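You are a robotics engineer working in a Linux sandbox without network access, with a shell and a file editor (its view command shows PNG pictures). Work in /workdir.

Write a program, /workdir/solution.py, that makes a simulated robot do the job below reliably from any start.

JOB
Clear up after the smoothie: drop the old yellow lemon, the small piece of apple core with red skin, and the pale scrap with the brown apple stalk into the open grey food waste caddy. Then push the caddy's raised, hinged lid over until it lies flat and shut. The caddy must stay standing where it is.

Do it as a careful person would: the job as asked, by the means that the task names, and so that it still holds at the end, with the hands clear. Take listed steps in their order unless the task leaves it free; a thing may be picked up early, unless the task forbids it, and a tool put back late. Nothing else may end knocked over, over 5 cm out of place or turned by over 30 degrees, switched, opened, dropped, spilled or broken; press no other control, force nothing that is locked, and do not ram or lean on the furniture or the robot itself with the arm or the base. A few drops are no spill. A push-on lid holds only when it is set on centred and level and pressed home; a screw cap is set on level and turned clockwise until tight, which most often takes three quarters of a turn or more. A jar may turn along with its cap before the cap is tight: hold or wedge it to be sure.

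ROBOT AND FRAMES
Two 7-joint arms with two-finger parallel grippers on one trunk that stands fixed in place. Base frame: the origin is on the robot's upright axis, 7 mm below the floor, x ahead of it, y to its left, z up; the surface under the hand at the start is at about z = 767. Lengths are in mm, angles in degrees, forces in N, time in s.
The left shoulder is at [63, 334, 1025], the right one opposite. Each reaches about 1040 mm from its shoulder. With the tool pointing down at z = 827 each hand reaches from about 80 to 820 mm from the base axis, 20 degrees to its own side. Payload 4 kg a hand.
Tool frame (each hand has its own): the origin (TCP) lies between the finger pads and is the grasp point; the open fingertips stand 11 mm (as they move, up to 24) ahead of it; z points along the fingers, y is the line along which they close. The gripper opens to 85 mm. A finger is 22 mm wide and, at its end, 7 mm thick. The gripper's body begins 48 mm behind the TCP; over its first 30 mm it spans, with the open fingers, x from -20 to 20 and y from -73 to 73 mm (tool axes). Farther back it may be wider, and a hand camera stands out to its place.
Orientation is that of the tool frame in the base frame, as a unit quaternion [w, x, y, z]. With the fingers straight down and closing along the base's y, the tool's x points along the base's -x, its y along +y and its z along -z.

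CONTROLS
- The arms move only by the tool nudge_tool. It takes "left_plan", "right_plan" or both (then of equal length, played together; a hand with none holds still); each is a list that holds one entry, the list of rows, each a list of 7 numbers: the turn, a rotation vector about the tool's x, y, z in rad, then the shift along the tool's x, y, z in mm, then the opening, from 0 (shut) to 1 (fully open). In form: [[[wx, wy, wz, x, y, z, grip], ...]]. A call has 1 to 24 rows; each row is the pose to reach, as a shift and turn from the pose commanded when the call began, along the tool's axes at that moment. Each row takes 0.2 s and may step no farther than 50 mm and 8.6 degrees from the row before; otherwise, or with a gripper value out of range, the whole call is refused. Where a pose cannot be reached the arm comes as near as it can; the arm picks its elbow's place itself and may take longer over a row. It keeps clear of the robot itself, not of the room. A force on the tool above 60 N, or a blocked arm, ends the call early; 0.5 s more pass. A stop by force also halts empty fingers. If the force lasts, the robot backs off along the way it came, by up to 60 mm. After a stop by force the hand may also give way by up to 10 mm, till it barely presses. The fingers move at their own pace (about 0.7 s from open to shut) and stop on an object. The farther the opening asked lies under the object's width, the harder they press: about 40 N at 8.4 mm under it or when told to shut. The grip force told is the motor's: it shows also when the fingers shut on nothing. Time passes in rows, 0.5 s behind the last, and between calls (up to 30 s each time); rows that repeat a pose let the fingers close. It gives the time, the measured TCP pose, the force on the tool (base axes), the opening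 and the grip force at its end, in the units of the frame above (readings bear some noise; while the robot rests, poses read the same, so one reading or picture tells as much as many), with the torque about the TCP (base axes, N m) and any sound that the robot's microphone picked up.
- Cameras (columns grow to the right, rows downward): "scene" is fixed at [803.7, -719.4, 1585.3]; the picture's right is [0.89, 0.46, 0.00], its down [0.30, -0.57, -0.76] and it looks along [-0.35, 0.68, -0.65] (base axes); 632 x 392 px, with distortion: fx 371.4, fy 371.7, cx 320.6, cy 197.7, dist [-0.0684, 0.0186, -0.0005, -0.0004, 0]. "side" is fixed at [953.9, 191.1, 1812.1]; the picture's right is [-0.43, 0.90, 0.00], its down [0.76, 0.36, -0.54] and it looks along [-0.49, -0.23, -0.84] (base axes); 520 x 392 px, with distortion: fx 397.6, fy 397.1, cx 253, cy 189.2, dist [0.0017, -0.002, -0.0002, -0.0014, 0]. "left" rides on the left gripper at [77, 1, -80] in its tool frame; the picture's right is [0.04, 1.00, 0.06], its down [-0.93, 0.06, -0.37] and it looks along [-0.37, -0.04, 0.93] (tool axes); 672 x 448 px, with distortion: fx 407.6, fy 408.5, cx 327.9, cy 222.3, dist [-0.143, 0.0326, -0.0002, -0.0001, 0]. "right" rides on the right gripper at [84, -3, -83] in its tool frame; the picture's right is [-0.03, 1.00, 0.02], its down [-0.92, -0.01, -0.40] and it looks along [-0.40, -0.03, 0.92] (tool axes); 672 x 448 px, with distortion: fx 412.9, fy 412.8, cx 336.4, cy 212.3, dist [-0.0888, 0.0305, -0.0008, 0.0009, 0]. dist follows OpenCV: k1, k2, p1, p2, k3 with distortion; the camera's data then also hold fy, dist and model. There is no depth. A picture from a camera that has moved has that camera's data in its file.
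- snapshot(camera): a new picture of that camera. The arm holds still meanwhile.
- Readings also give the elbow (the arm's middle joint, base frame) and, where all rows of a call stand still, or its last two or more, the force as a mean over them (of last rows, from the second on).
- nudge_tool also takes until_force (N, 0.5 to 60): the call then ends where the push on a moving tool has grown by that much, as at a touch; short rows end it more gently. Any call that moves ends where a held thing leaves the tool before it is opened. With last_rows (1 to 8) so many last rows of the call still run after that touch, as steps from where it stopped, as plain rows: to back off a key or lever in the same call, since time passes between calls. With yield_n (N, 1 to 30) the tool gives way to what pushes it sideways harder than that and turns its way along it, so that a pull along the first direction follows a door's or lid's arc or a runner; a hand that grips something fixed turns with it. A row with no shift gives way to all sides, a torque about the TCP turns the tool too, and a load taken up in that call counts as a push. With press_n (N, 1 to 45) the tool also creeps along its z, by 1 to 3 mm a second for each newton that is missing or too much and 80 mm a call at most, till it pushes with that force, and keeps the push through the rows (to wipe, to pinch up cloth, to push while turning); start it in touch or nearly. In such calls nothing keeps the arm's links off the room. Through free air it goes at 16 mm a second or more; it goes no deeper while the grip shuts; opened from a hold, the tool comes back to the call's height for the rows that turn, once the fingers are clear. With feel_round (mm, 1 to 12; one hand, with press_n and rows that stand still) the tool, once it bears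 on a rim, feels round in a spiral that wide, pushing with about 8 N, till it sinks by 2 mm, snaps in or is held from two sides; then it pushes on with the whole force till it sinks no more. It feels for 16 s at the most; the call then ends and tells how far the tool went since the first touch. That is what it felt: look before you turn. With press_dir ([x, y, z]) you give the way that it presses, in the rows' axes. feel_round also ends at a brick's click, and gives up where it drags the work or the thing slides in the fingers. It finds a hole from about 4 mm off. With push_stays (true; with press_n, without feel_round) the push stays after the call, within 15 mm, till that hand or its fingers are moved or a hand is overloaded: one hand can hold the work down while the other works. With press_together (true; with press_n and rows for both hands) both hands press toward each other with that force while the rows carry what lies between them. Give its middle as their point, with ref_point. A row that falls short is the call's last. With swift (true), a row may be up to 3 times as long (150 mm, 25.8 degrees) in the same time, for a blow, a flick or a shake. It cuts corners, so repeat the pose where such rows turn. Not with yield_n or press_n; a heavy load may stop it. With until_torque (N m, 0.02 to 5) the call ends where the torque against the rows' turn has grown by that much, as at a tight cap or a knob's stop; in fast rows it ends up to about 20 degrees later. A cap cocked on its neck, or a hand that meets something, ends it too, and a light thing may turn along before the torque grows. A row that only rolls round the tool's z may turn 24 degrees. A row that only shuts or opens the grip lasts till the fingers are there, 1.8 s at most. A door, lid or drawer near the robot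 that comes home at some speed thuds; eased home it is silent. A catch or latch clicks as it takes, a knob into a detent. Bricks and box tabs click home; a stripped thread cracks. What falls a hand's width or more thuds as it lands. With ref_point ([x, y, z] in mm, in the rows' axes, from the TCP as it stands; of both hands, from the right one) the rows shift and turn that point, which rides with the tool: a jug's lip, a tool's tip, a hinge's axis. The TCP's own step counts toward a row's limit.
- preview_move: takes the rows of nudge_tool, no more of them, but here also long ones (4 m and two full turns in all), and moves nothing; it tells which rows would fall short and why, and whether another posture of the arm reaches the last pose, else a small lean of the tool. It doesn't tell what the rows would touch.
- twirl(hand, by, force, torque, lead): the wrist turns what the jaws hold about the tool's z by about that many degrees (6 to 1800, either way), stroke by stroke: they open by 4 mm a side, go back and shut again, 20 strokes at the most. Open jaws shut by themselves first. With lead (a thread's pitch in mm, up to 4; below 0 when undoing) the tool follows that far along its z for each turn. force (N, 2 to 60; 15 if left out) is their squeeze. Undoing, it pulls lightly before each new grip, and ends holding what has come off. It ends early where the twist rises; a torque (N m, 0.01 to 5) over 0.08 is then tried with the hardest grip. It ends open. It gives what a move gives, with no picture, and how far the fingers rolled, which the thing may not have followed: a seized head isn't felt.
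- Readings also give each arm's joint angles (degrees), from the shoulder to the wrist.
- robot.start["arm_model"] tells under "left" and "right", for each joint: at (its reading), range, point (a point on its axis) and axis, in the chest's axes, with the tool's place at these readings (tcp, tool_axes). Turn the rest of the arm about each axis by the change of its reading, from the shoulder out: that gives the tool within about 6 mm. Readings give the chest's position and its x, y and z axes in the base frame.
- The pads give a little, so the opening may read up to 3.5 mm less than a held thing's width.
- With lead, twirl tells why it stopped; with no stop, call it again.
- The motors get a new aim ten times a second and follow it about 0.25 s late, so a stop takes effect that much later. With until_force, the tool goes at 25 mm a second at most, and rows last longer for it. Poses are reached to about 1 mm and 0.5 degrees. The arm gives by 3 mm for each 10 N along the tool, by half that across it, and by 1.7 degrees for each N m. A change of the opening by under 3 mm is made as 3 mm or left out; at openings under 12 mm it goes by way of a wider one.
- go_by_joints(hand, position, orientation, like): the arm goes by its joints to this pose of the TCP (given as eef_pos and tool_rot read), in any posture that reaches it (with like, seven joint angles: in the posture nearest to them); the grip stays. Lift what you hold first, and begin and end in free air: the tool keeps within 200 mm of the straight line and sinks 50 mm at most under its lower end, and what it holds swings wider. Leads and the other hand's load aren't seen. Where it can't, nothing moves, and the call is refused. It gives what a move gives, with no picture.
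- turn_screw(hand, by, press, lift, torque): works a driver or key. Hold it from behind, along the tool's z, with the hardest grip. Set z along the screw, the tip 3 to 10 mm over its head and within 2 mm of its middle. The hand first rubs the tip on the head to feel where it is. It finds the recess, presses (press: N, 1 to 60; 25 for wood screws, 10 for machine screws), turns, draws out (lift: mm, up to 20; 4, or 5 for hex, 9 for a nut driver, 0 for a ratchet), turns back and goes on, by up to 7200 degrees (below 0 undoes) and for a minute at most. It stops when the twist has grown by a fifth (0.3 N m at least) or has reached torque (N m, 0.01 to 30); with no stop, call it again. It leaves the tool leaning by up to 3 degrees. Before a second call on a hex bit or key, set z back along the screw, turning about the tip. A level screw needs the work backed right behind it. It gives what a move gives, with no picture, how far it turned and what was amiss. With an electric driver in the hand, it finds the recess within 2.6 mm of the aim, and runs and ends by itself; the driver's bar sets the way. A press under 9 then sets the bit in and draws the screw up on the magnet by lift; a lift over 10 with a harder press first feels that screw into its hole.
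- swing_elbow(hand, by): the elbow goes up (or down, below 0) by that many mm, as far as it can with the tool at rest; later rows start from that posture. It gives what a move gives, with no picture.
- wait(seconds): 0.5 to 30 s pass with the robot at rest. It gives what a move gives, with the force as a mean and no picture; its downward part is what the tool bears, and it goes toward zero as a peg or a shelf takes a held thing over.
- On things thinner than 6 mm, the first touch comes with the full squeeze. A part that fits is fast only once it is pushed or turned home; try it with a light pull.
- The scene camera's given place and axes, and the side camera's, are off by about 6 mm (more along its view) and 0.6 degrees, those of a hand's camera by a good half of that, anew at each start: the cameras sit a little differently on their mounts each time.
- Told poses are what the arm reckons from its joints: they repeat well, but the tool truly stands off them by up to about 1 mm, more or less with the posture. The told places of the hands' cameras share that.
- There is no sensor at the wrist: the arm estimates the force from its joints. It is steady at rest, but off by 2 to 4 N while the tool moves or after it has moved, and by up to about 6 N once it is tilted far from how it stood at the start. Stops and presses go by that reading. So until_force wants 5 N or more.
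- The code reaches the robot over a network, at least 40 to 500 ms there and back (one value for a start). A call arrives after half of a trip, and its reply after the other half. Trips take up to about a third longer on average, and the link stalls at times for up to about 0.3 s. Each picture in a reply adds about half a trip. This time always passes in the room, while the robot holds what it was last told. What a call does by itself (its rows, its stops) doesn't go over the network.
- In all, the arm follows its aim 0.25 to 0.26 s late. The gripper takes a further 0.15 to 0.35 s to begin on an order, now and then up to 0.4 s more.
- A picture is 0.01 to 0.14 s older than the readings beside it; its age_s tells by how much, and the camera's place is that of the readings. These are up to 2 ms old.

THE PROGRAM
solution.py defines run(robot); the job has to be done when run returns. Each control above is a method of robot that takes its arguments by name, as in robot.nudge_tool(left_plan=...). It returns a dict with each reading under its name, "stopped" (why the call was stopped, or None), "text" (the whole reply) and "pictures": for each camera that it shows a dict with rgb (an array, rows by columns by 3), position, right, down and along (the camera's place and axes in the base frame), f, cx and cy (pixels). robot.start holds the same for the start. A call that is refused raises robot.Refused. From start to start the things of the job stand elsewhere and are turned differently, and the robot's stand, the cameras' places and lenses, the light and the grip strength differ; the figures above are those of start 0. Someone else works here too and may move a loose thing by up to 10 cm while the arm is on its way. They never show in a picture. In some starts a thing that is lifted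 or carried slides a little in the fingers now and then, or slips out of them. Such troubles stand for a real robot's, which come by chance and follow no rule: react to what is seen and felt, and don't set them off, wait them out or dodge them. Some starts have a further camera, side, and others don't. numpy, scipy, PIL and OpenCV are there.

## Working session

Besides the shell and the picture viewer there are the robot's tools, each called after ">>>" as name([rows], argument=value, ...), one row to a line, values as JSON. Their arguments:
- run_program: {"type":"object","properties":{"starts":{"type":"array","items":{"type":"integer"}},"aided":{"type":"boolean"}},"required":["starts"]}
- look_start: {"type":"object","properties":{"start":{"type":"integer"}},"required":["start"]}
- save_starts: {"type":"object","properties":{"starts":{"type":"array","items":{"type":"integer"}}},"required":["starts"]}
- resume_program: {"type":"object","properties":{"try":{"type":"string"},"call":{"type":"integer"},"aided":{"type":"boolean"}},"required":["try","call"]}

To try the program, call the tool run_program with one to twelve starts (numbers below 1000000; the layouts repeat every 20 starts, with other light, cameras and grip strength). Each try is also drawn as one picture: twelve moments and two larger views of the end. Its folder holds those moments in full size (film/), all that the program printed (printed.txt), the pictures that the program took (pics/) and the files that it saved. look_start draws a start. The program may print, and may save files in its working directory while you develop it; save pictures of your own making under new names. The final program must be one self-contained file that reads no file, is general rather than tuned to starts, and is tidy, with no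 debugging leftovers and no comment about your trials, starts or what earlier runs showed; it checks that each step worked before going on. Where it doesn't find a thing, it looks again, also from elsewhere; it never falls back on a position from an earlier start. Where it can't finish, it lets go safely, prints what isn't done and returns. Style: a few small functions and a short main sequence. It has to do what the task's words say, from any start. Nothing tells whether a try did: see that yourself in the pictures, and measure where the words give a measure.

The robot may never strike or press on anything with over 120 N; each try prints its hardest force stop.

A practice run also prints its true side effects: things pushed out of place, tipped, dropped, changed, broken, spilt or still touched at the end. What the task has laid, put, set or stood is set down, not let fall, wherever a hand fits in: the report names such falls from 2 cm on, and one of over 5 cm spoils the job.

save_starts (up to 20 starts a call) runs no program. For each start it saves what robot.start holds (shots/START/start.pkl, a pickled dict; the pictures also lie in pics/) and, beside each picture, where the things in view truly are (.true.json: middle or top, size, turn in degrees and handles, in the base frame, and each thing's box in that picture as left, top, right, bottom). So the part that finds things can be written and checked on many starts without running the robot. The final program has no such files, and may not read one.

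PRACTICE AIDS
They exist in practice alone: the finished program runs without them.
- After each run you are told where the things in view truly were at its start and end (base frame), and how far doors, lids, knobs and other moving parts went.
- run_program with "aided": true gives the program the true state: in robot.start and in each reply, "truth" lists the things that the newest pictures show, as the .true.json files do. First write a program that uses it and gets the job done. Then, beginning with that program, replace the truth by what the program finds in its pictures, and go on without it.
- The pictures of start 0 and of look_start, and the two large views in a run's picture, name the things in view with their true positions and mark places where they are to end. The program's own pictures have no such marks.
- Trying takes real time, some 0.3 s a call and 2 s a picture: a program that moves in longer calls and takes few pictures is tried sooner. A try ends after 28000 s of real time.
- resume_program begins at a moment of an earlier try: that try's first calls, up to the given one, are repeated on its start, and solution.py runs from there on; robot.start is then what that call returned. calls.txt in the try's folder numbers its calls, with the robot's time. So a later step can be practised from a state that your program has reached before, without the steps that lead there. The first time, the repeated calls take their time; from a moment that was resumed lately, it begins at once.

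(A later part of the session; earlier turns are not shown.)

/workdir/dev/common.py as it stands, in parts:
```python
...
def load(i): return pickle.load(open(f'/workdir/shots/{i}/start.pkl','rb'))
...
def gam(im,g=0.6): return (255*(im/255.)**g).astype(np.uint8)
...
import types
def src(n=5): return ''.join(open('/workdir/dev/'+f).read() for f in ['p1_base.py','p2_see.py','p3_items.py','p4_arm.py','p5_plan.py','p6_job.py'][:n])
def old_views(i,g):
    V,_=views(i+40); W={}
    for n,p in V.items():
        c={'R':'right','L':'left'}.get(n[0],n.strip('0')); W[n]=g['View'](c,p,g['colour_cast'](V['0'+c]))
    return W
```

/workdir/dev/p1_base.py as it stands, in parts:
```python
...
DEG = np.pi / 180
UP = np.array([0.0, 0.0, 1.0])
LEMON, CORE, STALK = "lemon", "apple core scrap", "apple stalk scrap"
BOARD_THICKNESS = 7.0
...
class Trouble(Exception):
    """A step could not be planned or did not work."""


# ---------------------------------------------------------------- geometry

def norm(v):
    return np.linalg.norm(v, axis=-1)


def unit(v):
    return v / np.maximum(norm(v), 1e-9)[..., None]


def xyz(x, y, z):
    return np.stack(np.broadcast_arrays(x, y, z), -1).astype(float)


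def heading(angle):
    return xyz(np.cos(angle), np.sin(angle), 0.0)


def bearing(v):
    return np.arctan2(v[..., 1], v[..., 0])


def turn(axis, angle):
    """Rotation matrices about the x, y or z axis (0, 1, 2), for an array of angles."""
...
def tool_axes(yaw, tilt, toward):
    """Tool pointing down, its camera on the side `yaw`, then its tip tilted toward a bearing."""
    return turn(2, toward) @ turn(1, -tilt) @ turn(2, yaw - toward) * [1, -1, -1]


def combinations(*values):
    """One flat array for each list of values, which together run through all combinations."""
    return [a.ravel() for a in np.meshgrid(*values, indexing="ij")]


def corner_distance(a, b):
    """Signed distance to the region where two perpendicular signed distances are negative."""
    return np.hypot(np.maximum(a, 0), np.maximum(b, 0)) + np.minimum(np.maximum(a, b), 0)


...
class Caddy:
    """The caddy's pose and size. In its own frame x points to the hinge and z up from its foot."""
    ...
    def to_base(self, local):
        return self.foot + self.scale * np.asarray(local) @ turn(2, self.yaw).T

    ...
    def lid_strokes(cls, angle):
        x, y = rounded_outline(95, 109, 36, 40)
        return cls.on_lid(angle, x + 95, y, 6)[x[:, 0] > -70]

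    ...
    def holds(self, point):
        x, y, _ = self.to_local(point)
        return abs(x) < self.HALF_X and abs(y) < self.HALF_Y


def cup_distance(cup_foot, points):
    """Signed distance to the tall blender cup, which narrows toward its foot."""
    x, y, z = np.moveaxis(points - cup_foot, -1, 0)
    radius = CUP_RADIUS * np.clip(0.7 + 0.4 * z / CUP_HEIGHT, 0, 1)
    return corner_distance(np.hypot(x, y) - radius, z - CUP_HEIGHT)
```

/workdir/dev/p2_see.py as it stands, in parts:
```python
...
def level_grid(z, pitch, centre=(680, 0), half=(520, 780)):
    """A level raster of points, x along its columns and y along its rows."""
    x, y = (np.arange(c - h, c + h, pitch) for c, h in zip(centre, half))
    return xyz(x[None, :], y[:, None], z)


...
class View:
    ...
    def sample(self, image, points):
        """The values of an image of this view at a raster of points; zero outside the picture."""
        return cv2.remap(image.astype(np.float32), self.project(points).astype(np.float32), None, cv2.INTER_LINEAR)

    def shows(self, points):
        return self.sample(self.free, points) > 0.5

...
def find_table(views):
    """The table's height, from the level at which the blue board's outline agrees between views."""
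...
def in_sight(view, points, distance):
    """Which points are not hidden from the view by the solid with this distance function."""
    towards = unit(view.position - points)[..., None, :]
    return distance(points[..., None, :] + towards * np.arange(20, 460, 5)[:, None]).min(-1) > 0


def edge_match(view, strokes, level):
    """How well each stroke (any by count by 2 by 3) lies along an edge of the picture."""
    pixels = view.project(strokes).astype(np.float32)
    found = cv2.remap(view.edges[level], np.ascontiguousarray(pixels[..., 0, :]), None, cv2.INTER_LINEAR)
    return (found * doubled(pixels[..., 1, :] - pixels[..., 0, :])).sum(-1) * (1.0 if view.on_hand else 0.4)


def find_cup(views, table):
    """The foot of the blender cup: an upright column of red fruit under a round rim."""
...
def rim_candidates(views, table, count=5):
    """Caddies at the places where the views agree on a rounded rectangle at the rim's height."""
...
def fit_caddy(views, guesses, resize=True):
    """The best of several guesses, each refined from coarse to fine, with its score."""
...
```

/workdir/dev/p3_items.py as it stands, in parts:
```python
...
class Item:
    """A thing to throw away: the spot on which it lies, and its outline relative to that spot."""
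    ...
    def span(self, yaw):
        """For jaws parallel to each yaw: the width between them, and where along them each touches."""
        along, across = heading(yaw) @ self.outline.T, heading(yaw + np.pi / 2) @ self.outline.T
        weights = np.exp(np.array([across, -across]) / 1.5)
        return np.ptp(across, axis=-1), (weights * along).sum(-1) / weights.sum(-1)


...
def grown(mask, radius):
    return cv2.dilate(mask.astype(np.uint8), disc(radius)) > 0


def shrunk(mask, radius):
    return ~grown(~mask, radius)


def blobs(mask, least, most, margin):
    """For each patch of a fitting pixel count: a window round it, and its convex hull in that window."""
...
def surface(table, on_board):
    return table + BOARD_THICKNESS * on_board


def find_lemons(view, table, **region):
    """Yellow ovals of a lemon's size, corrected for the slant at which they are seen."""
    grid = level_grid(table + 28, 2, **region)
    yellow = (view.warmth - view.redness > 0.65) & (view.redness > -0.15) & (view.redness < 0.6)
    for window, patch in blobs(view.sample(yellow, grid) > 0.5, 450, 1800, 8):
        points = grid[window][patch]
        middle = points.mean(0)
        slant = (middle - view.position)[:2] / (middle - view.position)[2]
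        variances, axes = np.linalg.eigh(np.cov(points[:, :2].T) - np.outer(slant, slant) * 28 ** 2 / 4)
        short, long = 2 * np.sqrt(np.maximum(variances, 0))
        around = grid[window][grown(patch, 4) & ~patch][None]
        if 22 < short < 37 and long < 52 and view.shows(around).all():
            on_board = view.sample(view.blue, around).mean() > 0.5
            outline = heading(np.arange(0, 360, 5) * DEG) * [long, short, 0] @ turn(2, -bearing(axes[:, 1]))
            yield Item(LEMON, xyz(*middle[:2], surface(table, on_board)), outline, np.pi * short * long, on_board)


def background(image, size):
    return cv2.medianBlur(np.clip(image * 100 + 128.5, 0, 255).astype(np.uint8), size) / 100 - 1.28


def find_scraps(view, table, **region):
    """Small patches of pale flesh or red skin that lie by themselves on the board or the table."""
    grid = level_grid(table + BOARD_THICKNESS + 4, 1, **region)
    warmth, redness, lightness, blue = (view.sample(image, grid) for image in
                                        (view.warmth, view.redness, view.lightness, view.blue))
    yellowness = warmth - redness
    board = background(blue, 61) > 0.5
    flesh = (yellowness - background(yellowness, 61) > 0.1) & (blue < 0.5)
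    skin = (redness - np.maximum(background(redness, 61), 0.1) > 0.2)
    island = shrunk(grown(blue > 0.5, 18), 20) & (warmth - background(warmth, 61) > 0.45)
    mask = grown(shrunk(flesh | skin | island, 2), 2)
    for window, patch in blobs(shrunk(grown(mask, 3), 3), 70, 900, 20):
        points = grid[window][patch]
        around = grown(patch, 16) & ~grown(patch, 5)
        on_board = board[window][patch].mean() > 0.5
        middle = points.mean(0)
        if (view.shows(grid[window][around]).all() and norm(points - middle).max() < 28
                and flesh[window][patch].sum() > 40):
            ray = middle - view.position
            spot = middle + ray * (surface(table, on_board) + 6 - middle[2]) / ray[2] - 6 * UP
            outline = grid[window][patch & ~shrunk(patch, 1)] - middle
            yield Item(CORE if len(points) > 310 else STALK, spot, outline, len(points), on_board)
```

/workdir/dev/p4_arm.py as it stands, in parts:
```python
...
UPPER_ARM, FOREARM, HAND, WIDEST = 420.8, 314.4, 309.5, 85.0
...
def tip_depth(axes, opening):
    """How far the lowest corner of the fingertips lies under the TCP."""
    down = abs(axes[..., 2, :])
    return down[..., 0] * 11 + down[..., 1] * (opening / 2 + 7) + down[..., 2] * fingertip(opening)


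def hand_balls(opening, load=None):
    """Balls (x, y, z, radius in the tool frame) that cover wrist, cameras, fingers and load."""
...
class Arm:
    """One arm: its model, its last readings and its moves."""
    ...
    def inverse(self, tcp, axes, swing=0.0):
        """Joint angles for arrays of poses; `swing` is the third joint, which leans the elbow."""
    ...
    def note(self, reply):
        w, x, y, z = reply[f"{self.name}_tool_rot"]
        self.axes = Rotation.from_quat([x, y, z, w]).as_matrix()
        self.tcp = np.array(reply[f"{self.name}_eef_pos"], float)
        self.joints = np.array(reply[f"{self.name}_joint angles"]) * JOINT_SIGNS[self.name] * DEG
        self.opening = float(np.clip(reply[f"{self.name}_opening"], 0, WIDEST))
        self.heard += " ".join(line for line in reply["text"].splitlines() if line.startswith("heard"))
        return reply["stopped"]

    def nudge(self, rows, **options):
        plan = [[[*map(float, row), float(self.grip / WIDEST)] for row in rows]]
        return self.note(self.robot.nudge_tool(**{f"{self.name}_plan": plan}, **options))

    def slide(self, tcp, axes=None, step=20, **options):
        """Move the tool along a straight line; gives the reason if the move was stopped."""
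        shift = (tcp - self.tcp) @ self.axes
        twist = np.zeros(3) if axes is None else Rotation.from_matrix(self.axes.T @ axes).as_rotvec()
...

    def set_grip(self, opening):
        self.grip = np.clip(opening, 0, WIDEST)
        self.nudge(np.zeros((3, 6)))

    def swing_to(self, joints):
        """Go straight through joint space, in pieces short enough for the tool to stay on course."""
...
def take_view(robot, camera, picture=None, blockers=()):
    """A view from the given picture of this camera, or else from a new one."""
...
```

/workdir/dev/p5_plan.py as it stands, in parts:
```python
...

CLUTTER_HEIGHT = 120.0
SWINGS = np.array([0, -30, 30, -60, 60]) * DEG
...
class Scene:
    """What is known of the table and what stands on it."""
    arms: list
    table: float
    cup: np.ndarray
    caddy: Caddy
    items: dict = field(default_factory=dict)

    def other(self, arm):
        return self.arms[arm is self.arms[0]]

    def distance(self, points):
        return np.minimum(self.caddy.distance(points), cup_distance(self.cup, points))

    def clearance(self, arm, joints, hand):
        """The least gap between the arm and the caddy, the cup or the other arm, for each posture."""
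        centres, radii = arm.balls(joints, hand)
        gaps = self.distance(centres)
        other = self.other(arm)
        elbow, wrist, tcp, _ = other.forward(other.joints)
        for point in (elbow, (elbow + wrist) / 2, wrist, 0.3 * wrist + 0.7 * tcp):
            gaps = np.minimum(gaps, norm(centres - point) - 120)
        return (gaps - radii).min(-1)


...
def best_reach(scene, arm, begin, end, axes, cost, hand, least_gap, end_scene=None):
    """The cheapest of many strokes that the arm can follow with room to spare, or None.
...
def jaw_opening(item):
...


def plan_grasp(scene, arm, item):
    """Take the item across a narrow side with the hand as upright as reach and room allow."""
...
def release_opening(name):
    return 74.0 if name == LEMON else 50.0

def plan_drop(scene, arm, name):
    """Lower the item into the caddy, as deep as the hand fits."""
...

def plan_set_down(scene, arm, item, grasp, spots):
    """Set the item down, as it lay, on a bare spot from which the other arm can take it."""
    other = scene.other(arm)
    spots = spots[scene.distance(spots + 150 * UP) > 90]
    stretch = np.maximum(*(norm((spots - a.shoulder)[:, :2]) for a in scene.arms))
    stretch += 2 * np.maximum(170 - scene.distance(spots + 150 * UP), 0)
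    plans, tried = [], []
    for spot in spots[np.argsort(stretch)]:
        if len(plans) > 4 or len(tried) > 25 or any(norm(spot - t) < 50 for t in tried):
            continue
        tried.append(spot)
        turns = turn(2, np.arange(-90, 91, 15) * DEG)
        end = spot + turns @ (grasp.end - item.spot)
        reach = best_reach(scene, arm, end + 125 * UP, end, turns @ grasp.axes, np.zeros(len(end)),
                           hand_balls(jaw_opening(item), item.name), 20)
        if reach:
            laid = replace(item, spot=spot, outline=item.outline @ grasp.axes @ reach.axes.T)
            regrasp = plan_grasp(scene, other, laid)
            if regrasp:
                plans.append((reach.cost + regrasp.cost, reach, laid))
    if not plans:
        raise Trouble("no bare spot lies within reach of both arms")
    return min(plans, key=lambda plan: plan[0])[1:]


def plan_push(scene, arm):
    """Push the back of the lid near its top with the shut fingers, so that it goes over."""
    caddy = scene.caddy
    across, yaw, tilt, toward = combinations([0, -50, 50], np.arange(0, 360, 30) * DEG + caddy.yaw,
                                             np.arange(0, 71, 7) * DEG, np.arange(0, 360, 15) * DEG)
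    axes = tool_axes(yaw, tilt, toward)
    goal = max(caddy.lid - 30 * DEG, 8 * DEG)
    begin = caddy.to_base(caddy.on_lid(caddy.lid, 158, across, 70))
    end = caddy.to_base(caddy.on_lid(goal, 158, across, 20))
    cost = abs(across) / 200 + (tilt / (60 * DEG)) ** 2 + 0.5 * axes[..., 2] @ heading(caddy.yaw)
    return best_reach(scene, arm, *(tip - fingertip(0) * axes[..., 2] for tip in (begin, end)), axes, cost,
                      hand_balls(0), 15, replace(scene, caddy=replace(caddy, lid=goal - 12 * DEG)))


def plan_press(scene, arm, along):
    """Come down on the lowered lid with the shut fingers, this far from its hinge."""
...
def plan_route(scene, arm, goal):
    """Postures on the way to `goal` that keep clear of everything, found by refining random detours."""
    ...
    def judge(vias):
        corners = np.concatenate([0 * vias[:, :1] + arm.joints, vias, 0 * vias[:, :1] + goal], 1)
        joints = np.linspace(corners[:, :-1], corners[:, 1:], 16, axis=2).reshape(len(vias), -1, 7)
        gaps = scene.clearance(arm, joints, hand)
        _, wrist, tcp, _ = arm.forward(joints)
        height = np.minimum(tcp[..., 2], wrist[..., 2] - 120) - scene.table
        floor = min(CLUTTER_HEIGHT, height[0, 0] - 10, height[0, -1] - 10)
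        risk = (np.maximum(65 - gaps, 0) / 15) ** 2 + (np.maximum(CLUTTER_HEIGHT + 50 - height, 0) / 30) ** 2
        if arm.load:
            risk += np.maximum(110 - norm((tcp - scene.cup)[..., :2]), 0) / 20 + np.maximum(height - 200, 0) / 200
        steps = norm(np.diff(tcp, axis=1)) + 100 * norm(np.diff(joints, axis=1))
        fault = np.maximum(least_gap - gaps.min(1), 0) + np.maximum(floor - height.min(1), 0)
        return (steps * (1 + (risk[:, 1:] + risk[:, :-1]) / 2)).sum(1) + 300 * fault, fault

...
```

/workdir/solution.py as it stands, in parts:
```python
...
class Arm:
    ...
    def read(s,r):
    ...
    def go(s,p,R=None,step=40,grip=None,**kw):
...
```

View /workdir/dev/a.png

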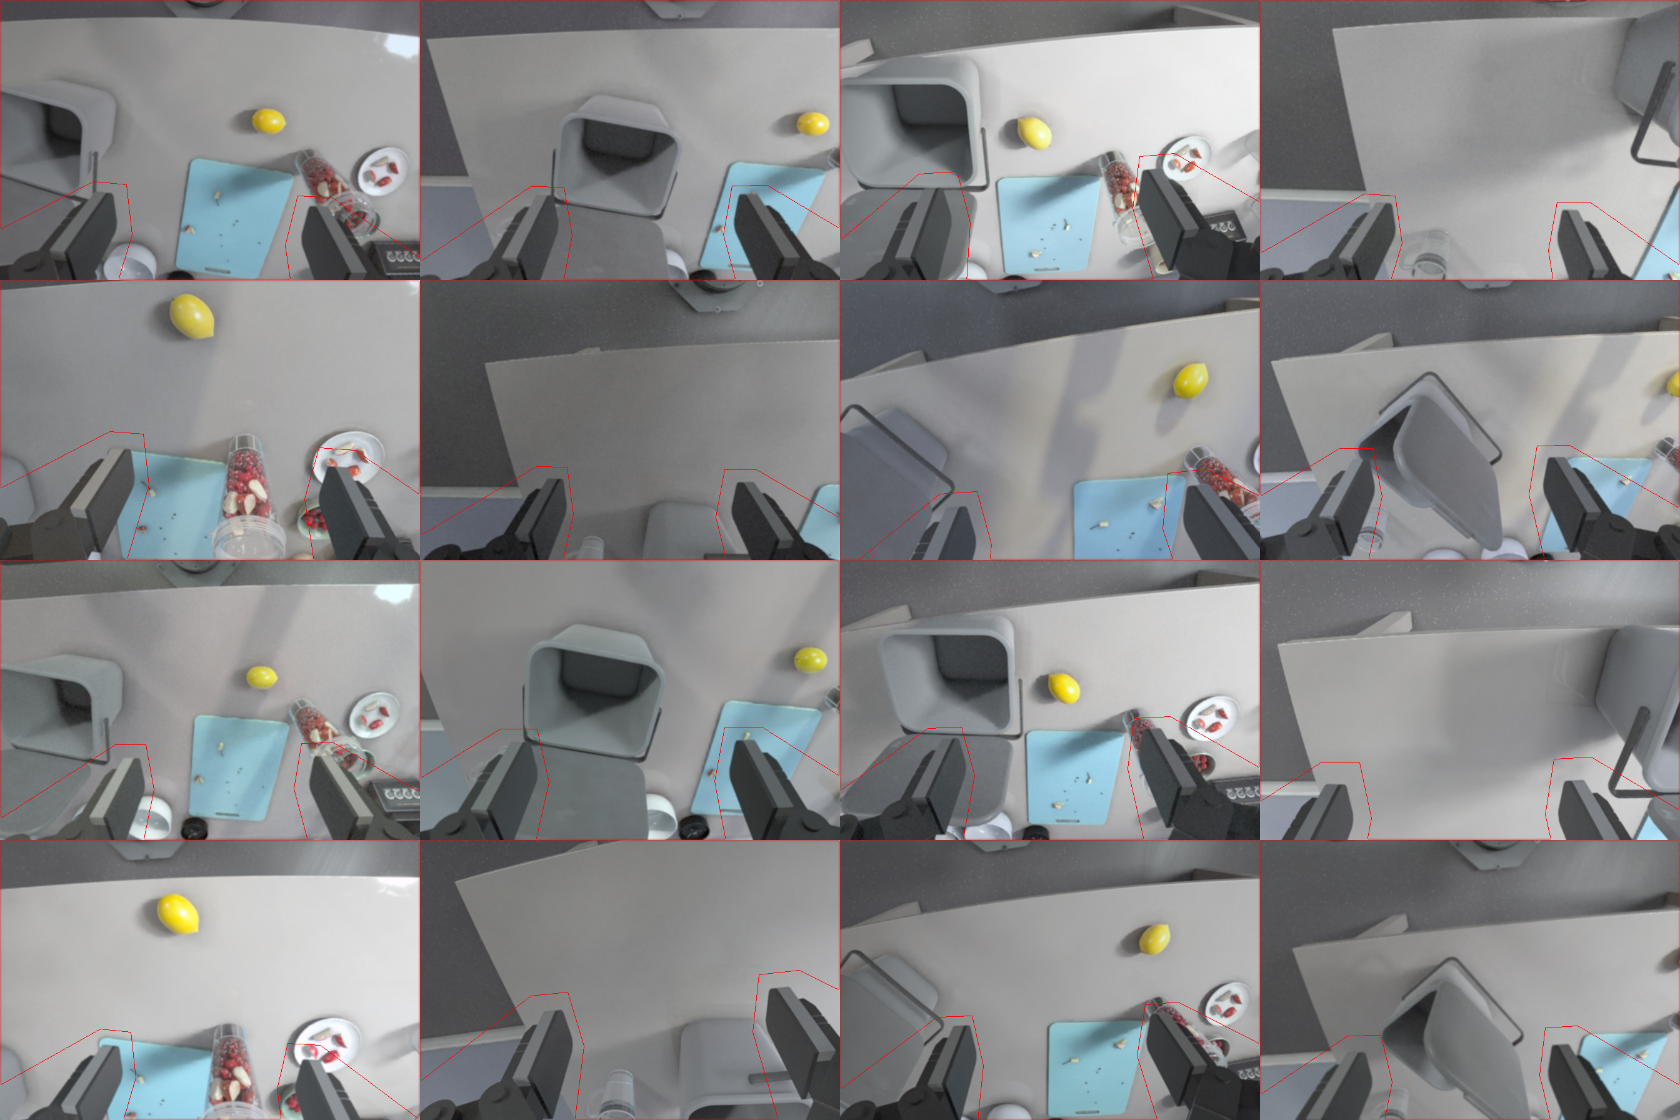

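```bash
cd /workdir/dev && python3 - <<'E'
s=open('p3_items.py').read()
s=s.replace("(view.warmth - view.redness > 0.65)","(view.yellowness > 0.6)")
a=s.index('def find_scraps')
s=s[:a]+'''def find_scraps(view, table, **region):
    """Small patches of pale flesh or red skin that lie by themselves on the board or the table."""
    grid = level_grid(table + BOARD_THICKNESS + 4, 1, **region)
    yellowness, redness, blue = (view.sample(image, grid) for image in (view.yellowness, view.redness, view.blue))
    warmth, shown = yellowness + redness, view.shows(grid)
    board = background(blue, 61) > 0.5
    flesh = (yellowness - background(yellowness, 61) > 0.1) & (yellowness > 0.07)
    skin = (redness - np.maximum(background(redness, 61), 0) > 0.25)
    island = shrunk(grown(blue > 0.5, 18), 20) & (warmth > -0.1)
    mask = grown(shrunk((flesh | skin | island) & shown, 2), 2)
    for window, patch in blobs(shrunk(grown(mask, 3), 3), 70, 900, 30):
        points = grid[window][patch]
        around = grown(patch, 28) & ~grown(patch, 8)
        on_board = board[window][patch].mean() > 0.5
        middle = points.mean(0)
        alone = on_board or not skin[window][around].any()
        if (alone and shown[window][grown(patch, 4)].all() and norm(points - middle).max() < 28
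                and flesh[window][patch].sum() > 40):
            ray = middle - view.position
            spot = middle + ray * (surface(table, on_board) + 6 - middle[2]) / ray[2] - 6 * UP
            outline = grid[window][patch & ~shrunk(patch, 1)] - middle
            yield Item(CORE if len(points) > 300 + norm(ray) / 7 else STALK, spot, outline, len(points), on_board)


'''
open('p3_items.py','w').write(s)

s=open('p5_plan.py').read()
s=s.replace('''    """What is known of the table and what stands on it."""
    arms: list
    table: float
    cup: np.ndarray
    caddy: Caddy
    items: dict = field(default_factory=dict)
''','''    """What is known of the table and what stands on it."""
    robot: object
    arms: list
    table: float = ROUGH_TABLE
    cup: np.ndarray = None
    caddy: Caddy = None
    board: np.ndarray = None
    items: dict = field(default_factory=dict)
    undone: list = field(default_factory=lambda: [LEMON, CORE, STALK, LID])
''')
s=s.replace("CLUTTER_HEIGHT = 120.0","ROUGH_TABLE, CLUTTER_HEIGHT, TALLEST = 767.0, 120.0, 425.0")
s=s.replace('''    def distance(self, points):
        return np.minimum(self.caddy.distance(points), cup_distance(self.cup, points))
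''','''    def distance(self, points):
        """Signed distance to the tall things; until they are found, to where any of them could be."""
        if self.caddy is None:
            return corner_distance(280 - points[..., 0], points[..., 2] - self.table - TALLEST)
        return np.minimum(self.caddy.distance(points), cup_distance(self.cup, points))
''')
a=s.index('def plan_set_down'); b=s.index('def plan_push')
s=s[:a]+'''def cost_of(reach):
    return reach.cost if reach else 100.0


def plan_set_down(scene, arm, item, grasp):
    """Lay the item on a bare spot of the board, if possible one from which the other arm can take it."""
    spots = scene.board
    for other in scene.items.values():
        if other.name != item.name:
            spots = spots[norm(spots - other.spot) > 75]
    stretch = np.maximum(*(norm(spots - a.shoulder) for a in scene.arms))
    stretch += 2 * np.maximum(110 - scene.distance(spots + 150 * UP), 0)
    plans, tried = [], []
    for spot in spots[np.argsort(stretch)]:
        if len(plans) > 3 or any(norm(spot - t) < 40 for t in tried):
            continue
        tried.append(spot)
        turns = turn(2, np.arange(-180, 180, 15) * DEG)
        end = spot + turns @ (grasp.end - item.spot)
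        reach = best_reach(scene, arm, end + 125 * UP, end, turns @ grasp.axes, np.zeros(len(end)),
                           hand_balls(jaw_opening(item), item.name), 12)
        if reach:
            laid = replace(item, spot=spot, outline=item.outline @ grasp.axes @ reach.axes.T, on_board=True)
            plans.append((reach.cost + cost_of(plan_grasp(scene, scene.other(arm), laid)), reach, laid))
    if not plans:
        raise Trouble("no bare spot on the board is within reach")
    return min(plans, key=lambda plan: plan[0])[1:]


def plan_look(scene, arm, spot):
    """Hold the hand's camera over the spot, with nothing in between."""
    yaw, slant, distance = combinations(np.arange(0, 360, 15) * DEG, np.arange(-15, 50, 5) * DEG, [330, 400, 480, 600])
    lens = spot - distance[:, None] * tool_axes(yaw, slant, yaw)[..., 2]
    axes = tool_axes(yaw, slant + arm.lens_pitch - 5 * DEG, yaw)
    hidden = scene.distance(np.linspace(spot, lens, 40)).min(0) < 15
    cost = (slant / (25 * DEG)) ** 2 + distance / 150 + 5 * hidden
    tcp = lens - axes @ arm.lens
    return best_reach(scene, arm, tcp, tcp, axes, cost, hand_balls(WIDEST), 30)


'''+s[b:]
s=s.replace('''        if arm.load:
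            risk''','''        if arm.load and scene.caddy:
            risk''')
open('p5_plan.py','w').write(s)
s=open('p1_base.py').read()
s=s.replace('LEMON, CORE, STALK = "lemon", "apple core scrap", "apple stalk scrap"','LEMON, CORE, STALK, LID = "lemon", "apple core scrap", "apple stalk scrap", "lid"')
open('p1_base.py','w').write(s)
E
cat > p6_job.py <<'E'
# ---------------------------------------------------------------- looking around

LOOKOUTS = [(440, 420, 1370, 5), (520, 70, 1340, 5), (340, 570, 1380, 40)]  # x, y to the arm's side, z, inward turn
ATTEMPTS = 7


def move_to(scene, arm, joints):
    if abs(joints - arm.joints).max() > 3 * DEG:
        for posture in plan_route(scene, arm, joints):
            arm.swing_to(posture)


def approach(scene, arm, reach, purpose):
    """Bring the tool to the beginning of a planned stroke."""
    if reach is None:
        raise Trouble(f"the {arm.name} arm has no way to {purpose}")
    move_to(scene, arm, reach.joints)
    arm.go(reach.begin, reach.axes)
    return reach


def go_to_lookout(scene, arm, lookout=LOOKOUTS[-1]):
    """The last lookout is also where an idle arm waits."""
    x, y, z, inward = lookout
    yaw = -arm.side * inward * DEG
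    move_to(scene, arm, arm.inverse(xyz(x, y * arm.side, z), tool_axes(yaw, arm.lens_pitch + 18 * DEG, yaw)))


def tour(scene):
    """Views from all lookouts, which leaves both arms waiting."""
    views = []
    for arm, lookout in product(scene.arms, LOOKOUTS):
        go_to_lookout(scene, arm, lookout)
        views.append(arm.look())
    return views


def items_in(scene, view, **region):
    """The items that a view shows outside the caddy and the cup."""
    found = [*find_lemons(view, scene.table, **region), *find_scraps(view, scene.table, **region)]
    return [item for item in found if not scene.caddy.holds(item.spot)
            and in_sight(view, item.spot + item.outline, lambda p: cup_distance(scene.cup, p)).all()]


def note_items(scene, views):
    """Keep, of each item still to be thrown away, the sighting that most other views bear out."""
    found = [item for view in views for item in items_in(scene, view)]
    support = lambda item: sum(np.exp(-norm(item.spot - i.spot) / 15) * (1 + (i.name == item.name)) for i in found)
    noted = {}
    for item in sorted(found, key=support, reverse=True):
        if (item.on_board or item.name == LEMON) and all(norm(item.spot - n.spot) > 20 for n in noted.values()):
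            noted.setdefault(item.name, item)
    scene.items.update(noted)
    return noted


def find_tall_things(scene, views):
    scene.cup = find_cup(views, scene.table)
    score, caddy = fit_caddy(views, rim_candidates(views, scene.table))
    if score < 120:
        raise Trouble("the open caddy is not seen")
    scene.caddy = caddy


def survey(scene):
    """Lift both hands over everything and find the table, the caddy, the cup and the items."""
    pictures = scene.robot.start["pictures"]
    first = [arm.look(pictures[arm.name]) for arm in scene.arms]
    for arm in scene.arms:
        arm.slide(xyz(*arm.tcp[:2], max(arm.tcp[2], scene.table + TALLEST + 40)))
    for arm in scene.arms:
        go_to_lookout(scene, arm, LOOKOUTS[0])
    views = tour(scene)
    scene.table = np.mean([find_table(views[:2]), find_table(views[3:5])])
    find_tall_things(scene, views + first + [take_view(scene.robot, "scene")])
    grid = level_grid(surface(scene.table, True), 5)
    board = sum(view.sample(view.blue, grid) for view in views) > 1.5
    scene.board = grid[shrunk(grown(board, 5), 12)]
    note_items(scene, views + first)


def caddy_has_moved(scene):
    """Check the caddy's place against new pictures, and follow it if it has been moved."""
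    views = [arm.look() for arm in scene.arms] + [take_view(scene.robot, "scene")]
    old = scene.caddy
    guesses = [replace(old, foot=c.foot, yaw=c.yaw) for c in rim_candidates(views, scene.table)
               if norm(c.foot - old.foot) < 150 and np.cos(c.yaw - old.yaw) > 0.7]
    _, new = fit_caddy(views, [old, *guesses], resize=False)
    moved = norm(new.foot - old.foot) > 14 or np.cos(new.yaw - old.yaw) < np.cos(7 * DEG)
    scene.caddy = new if moved else old
    return moved


def see_again(scene, arm, name, radius=150):
    """Find the item in a new picture, near where it was last seen; gives how far it is off, or None."""
    spot = scene.items[name].spot
    rivals = [i.spot for i in scene.items.values() if i.name != name]
    found = [i for i in items_in(scene, arm.look(), centre=spot[:2], half=(radius + 70,) * 2)
             if (i.name == LEMON) == (name == LEMON) and all(norm(i.spot - rival) > 18 for rival in rivals)]
    if not found:
        return None
    item = min(found, key=lambda i: norm(i.spot - spot) + 100 * (i.name != name))
    scene.items[name] = replace(item, name=name)
    return norm(item.spot - spot)


def search(scene, name):
    """Look for an item from all lookouts, then closely round where it was last; tells whether it is found."""
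    if name in note_items(scene, tour(scene)):
        return True
    last = scene.items.get(name) or Item(name, scene.board.mean(0), None, 0, True)
    for spot in last.spot + np.array([0 * UP, *heading(np.arange(0, 360, 60) * DEG) * 220]):
        scene.items[name] = replace(last, spot=spot)
        arm, look = min(((a, plan_look(scene, a, spot)) for a in scene.arms), key=lambda pair: cost_of(pair[1]))
        if look:
            approach(scene, arm, look, "look")
            seen = see_again(scene, arm, name)
            go_to_lookout(scene, arm)
            if seen is not None:
                return True
    del scene.items[name]
    return False


# ---------------------------------------------------------------- the job

def choose_arms(scene, item, relay_cost):
    """The arm that takes the item and the arm that drops it, which differ only where that is much easier."""
    grasps = {arm: cost_of(plan_grasp(scene, arm, item)) for arm in scene.arms}
    drops = {arm: cost_of(plan_drop(scene, arm, item.name)) for arm in scene.arms}
    return min(product(scene.arms, repeat=2), key=lambda p: grasps[p[0]] + drops[p[1]] + relay_cost * (p[0] != p[1]))


def line_up(scene, arm, name):
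    """Bring the open jaws just over the item, following it if it is moved; gives the grasp."""
    def offset():
        off = see_again(scene, arm, name)
        if off is None:
            raise Lost(f"the {name} is not where it was")
        return off

    approach(scene, arm, plan_grasp(scene, arm, scene.items[name]), f"take the {name}")
    for _ in range(ATTEMPTS):
        off = offset()
        planned = scene.items[name]
        grasp = approach(scene, arm, plan_grasp(scene, arm, planned), f"take the {name}")
        if off < 20:
            arm.grip = min(jaw_opening(planned) + 12, WIDEST)
            arm.go(grasp.end + (70 if name == LEMON else 40) * unit(grasp.begin - grasp.end))
            if offset() < 10:
                return replace(grasp, end=grasp.end + scene.items[name].spot - planned.spot)
            arm.go(grasp.begin)
    raise Trouble(f"the {name} does not lie still")


def pick_up(scene, arm, name):
    """Take the item and lift it; gives the grasp as it was made."""
    grasp = line_up(scene, arm, name)
    item = scene.items[name]
    if name == LEMON:
        arm.slide(grasp.end, step=5, until_force=8)
        if norm(arm.tcp - grasp.end) > 10:
            raise Trouble("the fingers met something beside the lemon")
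        arm.set_grip(item.span(bearing(arm.axes[:, 1]) + np.pi / 2)[0])
        while arm.opening - arm.grip < 4 and arm.grip > 35:
            arm.set_grip(arm.grip - 3.5)
    else:
        arm.grip = jaw_opening(item)
        arm.slide(grasp.end + 14 * UP, step=6)
        expected = item.spot[2] + tip_depth(grasp.axes, arm.grip)
        if not arm.slide(xyz(*grasp.end[:2], expected - 16), step=2, until_force=6):
            raise Trouble(f"the fingers found no ground under the {name}")
        arm.slide(arm.tcp + (grasp.end[2] - expected + 1.2) * UP)
        arm.set_grip(0)
    if not (40 < arm.opening < 78 if name == LEMON else 3 < arm.opening < 45):
        raise Trouble(f"the fingers missed the {name}")
    grasp, arm.load = replace(grasp, end=arm.tcp), name
    arm.go(arm.tcp + 12 * UP, step=6)
    arm.go(grasp.begin)
    return grasp


def release(arm):
    opening, arm.load = max(release_opening(arm.load), arm.opening + 14), None
    arm.set_grip(opening)


def set_down(scene, arm, grasp):
    reach, laid = plan_set_down(scene, arm, scene.items[arm.load], grasp)
    approach(scene, arm, reach, f"set down the {laid.name}")
    arm.go(reach.end + 20 * UP)
    arm.slide(reach.end - 6 * UP, step=2, until_force=6)
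    release(arm)
    scene.items[laid.name] = laid
    arm.go(reach.begin)


def drop(scene, arm):
    name = arm.load
    for _ in range(ATTEMPTS):
        reach = approach(scene, arm, plan_drop(scene, arm, name), "reach into the caddy")
        if not caddy_has_moved(scene):
            break
    if arm.slide(reach.end, step=7, until_force=8):
        arm.slide(arm.tcp + 15 * UP)
    release(arm)
    arm.go(reach.begin)
    del scene.items[name]


def withdraw(scene):
    """Open any empty hand, draw it back from low places and send both arms to wait."""
    for arm in sorted(scene.arms, key=lambda a: a.tcp[2]):
        if not arm.load and arm.grip < 45:
            arm.set_grip(50)
        if arm.tcp[2] < scene.table + 90:
            arm.slide(arm.tcp + 100 * unit(UP - arm.axes[:, 2]))
        go_to_lookout(scene, arm)
        if not arm.load and arm.grip < WIDEST:
            arm.set_grip(WIDEST)


def throw_away(scene, name):
    lost = name not in scene.items
    for attempt in range(ATTEMPTS):
        if lost and not search(scene, name):
            return False
        try:
            lost = False
            taker, dropper = choose_arms(scene, scene.items[name], 2.5 + attempt)
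            grasp = pick_up(scene, taker, name)
            if taker is dropper:
                drop(scene, taker)
                return True
            set_down(scene, taker, grasp)
        except (Trouble, scene.robot.Refused) as trouble:
            print(f"Trying again, as {trouble}.")
            lost = isinstance(trouble, Lost)
            if lost and trouble.place is not None:
                scene.items[name].spot = xyz(*trouble.place[:2], scene.table)
            if taker.load:
                set_down(scene, taker, grasp)
        finally:
            withdraw(scene)
    return False


def see_lid(scene):
    """Find the lid's angle in new pictures."""
    views = [arm.look() for arm in scene.arms] + [take_view(scene.robot, "scene")]
    angles = np.arange(0, 110, 2.5) * DEG
    strokes = scene.caddy.to_base([Caddy.lid_strokes(angle) for angle in angles])
    scores = sum(edge_match(view, strokes, 1).sum(1) for view in views)
    print('lid', scores.round()[::2])
    raised = np.where(angles > 25 * DEG, scores, 0)
    scene.caddy.lid = angles[raised.argmax()] if raised.max() > 0.6 * scores.max() else angles[scores.argmax()]
    return scene.caddy.lid


def push_lid(scene):
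    arm = min(scene.arms, key=lambda a: cost_of(plan_push(scene, a)))
    arm.set_grip(0)
    for _ in range(ATTEMPTS):
        push = approach(scene, arm, plan_push(scene, arm), "get behind the lid")
        if not caddy_has_moved(scene):
            break
    arm.slide(push.end, step=6, until_force=10)
    arm.go(push.begin)
    withdraw(scene)


def press_lid(scene):
    arm = min(scene.arms, key=lambda a: cost_of(plan_press(scene, a, 145)))
    arm.set_grip(0)
    press = approach(scene, arm, plan_press(scene, arm, 145), "press the lid")
    arm.go(press.end)
    arm.slide(press.end - 45 * UP, step=2, until_force=6)
    for force in (6, 10, 15, 22, 30, 40, 6):
        arm.nudge(np.zeros((8, 6)), press_n=force, press_dir=(-UP @ arm.axes).tolist())
        print('press', force, (arm.tcp - press.end + 35 * UP).round(1), arm.heard)
    arm.go(press.begin)
    withdraw(scene)


def run(robot):
    scene = Scene(robot, [Arm(robot, "left"), Arm(robot, "right")])
    try:
        survey(scene)
        for name in (LEMON, CORE, STALK):
            if throw_away(scene, name):
                scene.undone.remove(name)
        see_lid(scene)
        push_lid(scene)
        if see_lid(scene) < 15 * DEG:
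            press_lid(scene)
            scene.undone.remove(LID)
    except (Trouble, robot.Refused) as trouble:
        print(f"Stopped, as {trouble}.")
    print("Not done:", scene.undone)
E
python3 - <<'E'
s=open('/workdir/dev/p1_base.py').read()
s=s.replace('''    """A step could not be planned or did not work."""
''','''    """A step could not be planned or did not work."""


class Lost(Trouble):
    """An item is gone from its spot or, at `place`, from the fingers."""

    def __init__(self, message, place=None):
        super().__init__(message)
        self.place = place
''')
open('/workdir/dev/p1_base.py','w').write(s)
s=open('/workdir/dev/p4_arm.py').read()
s=s.replace('''        return reply["stopped"]
''','''        if self.load and self.opening < self.grip + 1.5:
            name, self.load = self.load, None
            raise Lost(f"the {name} slipped out of the fingers", self.tcp)
        return reply["stopped"]
''')
s=s.replace('''    def set_grip(self''','''    def go(self, tcp, axes=None, step=20):
        """Slide through free air, and check that the tool has got there."""
        stopped = self.slide(tcp, axes, step)
        if stopped or norm(self.tcp - tcp) > 8:
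            raise Trouble(stopped or f"the {self.name} hand fell short")

    def set_grip(self''')
open('/workdir/dev/p4_arm.py','w').write(s)
E
cat > p7_debug.py <<'E'


# ---- development wrapper
import pickle as _pk, time as _time, traceback as _tb, sys as _sys
_run = run
class _Spy:
    def __init__(s, robot):
        s.r = robot; s.start = robot.start; s.Refused = robot.Refused; s.log = open('log.txt', 'w'); s.pics = []; s.clock = 0; s.last = robot.start
    def __getattr__(s, n):
        def call(**k):
            f = _sys._getframe(1); st = []; sc = None
            while f and f.f_code.co_name != 'run': st.append(f.f_code.co_name); sc = f.f_locals.get('scene', sc); f = f.f_back
            st = '>'.join(x for x in st[::-1] if x not in ('nudge', 'throw_away', 'take_view', 'swing_to', 'slide'))
            try: r = getattr(s.r, n)(**k)
            except s.r.Refused as e: print(s.clock, st, 'REFUSED', e, file=s.log); raise
            tr = {t['name']: t for t in r.get('truth', [])}
            if n == 'snapshot':
                s.pics.append(dict(cam=k['camera'], pic=r['pictures'][k['camera']], where=st, truth=tr, read={a: b for a, b in s.last.items() if a not in ('pictures', 'truth')},
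                    scene=sc and dict(table=sc.table, cup=sc.cup, caddy=sc.caddy and dict(vars(sc.caddy)), items={a: dict(vars(b)) for a, b in sc.items.items()})))
                print('   pic', len(s.pics) - 1, k['camera'], st, {a[-10:]: tr[a]['centre'] for a in (LEMON, CORE, STALK) if a in tr}, file=s.log)
            else:
                h = k.get('hand') or ('left' if 'left_plan' in k else 'right'); s.clock = r['clock']; s.last = r
                ex = [l for l in r['text'].split('\n') if not l.startswith(('left_', 'right_', 'chest', 'clock')) and 'joints allow' not in l]
                dq = '' if 'like' not in k else 'dq%.0f' % abs(np.array(k['like']) - r[h + '_joint angles']).max()
                print('%.0f' % s.clock, h[0], st, np.round(r[h + '_eef_pos'], 1).tolist(), dq, 'f', np.round(r[h + '_ft_force']).astype(int).tolist(), 'o', r[h + '_opening'], r[h + '_grasp_force'], r['stopped'] or '', *ex, file=s.log)
            s.log.flush()
            return r
        return call
def _wrap(name, show):
    fn = globals()[name]
    def w(*a, **k):
        r = fn(*a, **k); print('   #', name, show(r, *a), file=_spy.log); return r
    w.__code__ = w.__code__.replace(co_name='nudge'); globals()[name] = w
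def _it(sc): return {n[-10:]: (i.spot.round().tolist(), int(i.area)) for n, i in sc.items.items()}
def _cd(c): return c.foot.round(1).tolist(), round(c.yaw / DEG), round(float(c.scale), 3)
def _re(r, sc, arm, *a): return arm.name, r and ('%.2f' % r.cost, 'tilt', round(np.arccos(-r.axes[2, 2] * .99999) / DEG), r.end.round().tolist(), (r.joints / DEG).round().astype(int).tolist())
_wrap('survey', lambda r, sc: (sc.table, sc.cup.tolist(), _cd(sc.caddy), _it(sc)))
_wrap('find_table', lambda r, *a: r)
_wrap('fit_caddy', lambda r, *a: (round(float(r[0])), _cd(r[1])))
_wrap('see_again', lambda r, sc, arm, n, *a: (r if r is None else round(float(r), 1), _it(sc).get(n[-10:])))
for _n in ('plan_grasp', 'plan_drop', 'plan_push', 'plan_press'): _wrap(_n, _re)
def run(robot):
    global _spy
    _spy = _Spy(robot); t = _time.time()
    try: _run(_spy)
    except Exception: print(_tb.format_exc()[-900:])
    _pk.dump((robot.start, _spy.pics), open('views.pkl', 'wb'))
    print('clock %.0f real %.0f cpu %.0f pics %d' % (_spy.clock, _time.time() - t, _time.process_time(), len(_spy.pics)))
E
cat > build.sh <<'E'
#!/bin/sh
cd /workdir/dev
cat p1_base.py p2_see.py p3_items.py p4_arm.py p5_plan.py p6_job.py > ../solution.py
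[ "$1" = final ] || cat p7_debug.py >> ../solution.py
python3 -c "import runpy;runpy.run_path('../solution.py')" && wc -l ../solution.py
E
chmod +x build.sh && ./build.sh
cat > t_items.py <<'E'
import sys,time
from common import *
exec(src(6))
G=pickle.load(open('gt.pkl','rb')); tiles=[]
for i in range(20):
    g,T=G[i]; W=old_views(i,globals()); T=dict(T,**views(i+40)[1])
    sc=Scene(None,None,g[4],find_cup(list(W.values()),g[4]),Caddy(xyz(g[0],g[1],g[4]),g[2],g[3]))
    good={n:[] for n in (LEMON,CORE,STALK)}; bad=0; t=time.time()
    for n,v in W.items():
        if not v.on_hand: continue
        for it in items_in(sc,v):
            m=[k for k in good if norm(it.spot[:2]-T[k]['centre'][:2])<25]
            if m: good[m[0]].append('.' if it.name==m[0] else 'X%d'%it.area)
            else:
                bad+=1; gr=level_grid(it.spot[2]+6,1,it.spot[:2],(51,51))[:100,:100]; im=gam(np.clip(v.sample(v.rgb,gr),0,255)); cv2.putText(im,f'{i} {n} {it.name[6:8]} {"B"*int(it.on_board)}',(1,10),0,.35,(255,255,0)); tiles.append(im)
    print(i,[''.join(x) for x in good.values()],bad,'%.1f'%(time.time()-t))
tiles=tiles[:200]
while len(tiles)%20: tiles.append(tiles[0]*0)
cv2.imwrite('a.png',np.vstack([np.hstack(tiles[i:i+20]) for i in range(0,len(tiles),20)])[:,:,::-1])
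E
python3 t_items.py
```

```text
1128 ../solution.py
0 ['....', '..X419...', '.......'] 1 4.1
1 ['....', 'X409..X383X367..', '.....'] 0 4.1
2 ['......', '........', '......'] 1 4.1
3 ['......', '......', '.......'] 5 4.1
4 ['..', 'X416..X315X353...', '......'] 0 3.9
5 ['....', '....', '......'] 2 4.2
6 ['......', '.X403X284X350X395X417', '....'] 1 4.2
7 ['.......', '.....', '.......'] 8 4.1
8 ['......', '......', '.......'] 7 4.1
9 ['....', 'X163..X368...', '.......'] 0 4.4
10 ['..', '.....', '.......'] 2 3.9
11 ['......', '.....', '.....'] 3 4.6
12 ['.....', 'X372X379X342X385X384X363', '.....'] 4 4.5
13 ['...', '....', '......'] 10 4.2
14 ['.......', '.....', '.....'] 4 4.1
15 ['...', '.....', '.......'] 1 3.9
16 ['.......', '.X328X384X392X362..', '....'] 10 4.5
17 ['....', '......', '......'] 4 4.2
18 ['...', '....', '.....'] 5 4.4
19 ['...', 'X397.X400X342X378X384X372', '.....'] 6 4.4
```

View /workdir/dev/a.png

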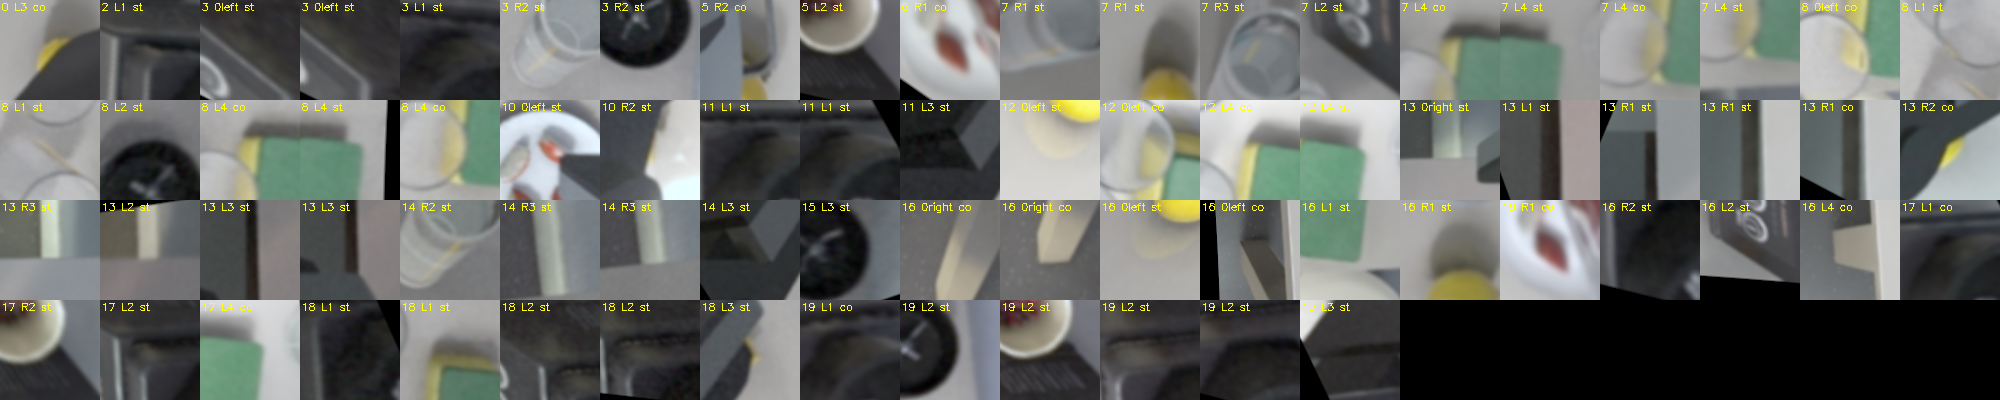

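>>> run_program(starts=[60,61], aided=true)

```text
start 60: the program ran to its end; ended at 564 s after 228 calls; force stops 0; side effects: none; picture: runs/009_start60/film.png
truly, at the start (base frame, mm): apple core scrap middle [795.0, 35.0, 780.0], turned -29.0 degrees; caddy top [477.0, -249.0, 771.0], turned -102.0 degrees; apple stalk scrap middle [684.0, 104.0, 778.0], turned 100.0 degrees; lemon middle [461.0, 208.0, 794.0], turned -98.0 degrees; food waste caddy lid middle [567.0, -268.0, 1051.0], turned to 85.0 degrees (shut 0.0, open 108.0); food waste caddy handle middle [568.0, -269.0, 919.0], turned to -94.0 degrees (shut -94.0, open 94.0); apple piece middle [540.0, 320.0, 937.0], turned -85.0 degrees; food waste caddy middle [477.0, -249.0, 860.0], turned -102.0 degrees
truly, at the end (base frame, mm): apple core scrap middle [908.0, -298.0, 770.0], turned 117.0 degrees; apple stalk scrap middle [458.0, -227.0, 774.0], turned 122.0 degrees; lemon middle [501.0, -190.0, 797.0], turned -40.0 degrees; food waste caddy lid middle [477.0, -248.0, 961.0], turned to -0.0 degrees (shut 0.0, open 108.0)
truly, parts that move: food waste caddy lid turns from 0 (shut) to 108 (open) degrees: 85 at the start, -0 to 85 on the way, -0 at the end; food waste caddy handle turns from -94 (shut) to 94 (open) degrees: -94 at the start, -94 to -94 on the way, -94 at the end; steel tall-cup rotor turns from 0 (shut) to 360 (open) degrees: -0 at the start, -0 to -0 on the way, -0 at the end
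Trying again, as the apple core scrap slipped out of the fingers.
lid [60. 51. 42. 32. 18.  6.  1.  7.  6.  5. 16. 17.  8. 16. 23. 16. 26. 42.
 12.  7.  7.  1.]
lid [57. 57. 38. 24. 13.  8.  6.  7. 10.  8. 10.  8.  7.  5. 15. 22.  7.  2.
 -0.  0.  1. -2.]
press 6 [-0.5  0.4  1.4] heard: thudheard: click
press 10 [-0.5  0.5  1.3] heard: thudheard: click
press 15 [-0.4  0.5  1.3] heard: thudheard: click
press 22 [-0.3  0.5  1.1] heard: thudheard: click
press 30 [-0.2  0.6  1.1] heard: thudheard: click
press 40 [-0.1  0.6  1.1] heard: thudheard: click
press 6 [0.1 0.7 1.5] heard: thudheard: click
Not done: ['apple core scrap']
clock 564 real 635 cpu 108 pics 41

start 61: the program ran to its end; ended at 35 s after 15 calls; force stops 0; side effects: none; picture: runs/009_start61/film.png
truly, at the start (base frame, mm): apple core scrap middle [688.0, 257.0, 770.0], turned -100.0 degrees; apple stalk scrap middle [732.0, 389.0, 768.0], turned -69.0 degrees; lemon middle [399.0, 321.0, 786.0], turned -13.0 degrees; food waste caddy lid middle [688.0, -287.0, 1021.0], turned to 85.0 degrees (shut 0.0, open 108.0)
truly, at the end (base frame, mm): apple core scrap middle [688.0, 257.0, 770.0], turned -100.0 degrees; caddy top [614.0, -244.0, 760.0], turned -121.0 degrees; apple stalk scrap middle [732.0, 389.0, 768.0], turned -69.0 degrees; lemon middle [399.0, 321.0, 786.0], turned -13.0 degrees; food waste caddy lid middle [688.0, -287.0, 1021.0], turned to 85.0 degrees (shut 0.0, open 108.0); apple piece middle [579.0, 434.0, 927.0], turned -81.0 degrees; apple piece middle [600.0, 463.0, 930.0], turned -85.0 degrees; apple piece middle [620.0, 426.0, 933.0], turned 60.0 degrees; apple piece middle [588.0, 414.0, 923.0], turned 135.0 degrees; raspberry middle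 [603.0, 414.0, 926.0], turned -179.0 degrees; apple piece middle [621.0, 445.0, 926.0], turned -85.0 degrees
truly, parts that move: food waste caddy lid turns from 0 (shut) to 108 (open) degrees: 85 at the start, 85 to 85 on the way, 85 at the end
Stopped, as it found no way there; nothing moved.
Not done: ['lemon', 'apple core scrap', 'apple stalk scrap', 'lid']
clock 34 real 32 cpu 5 pics 2
```

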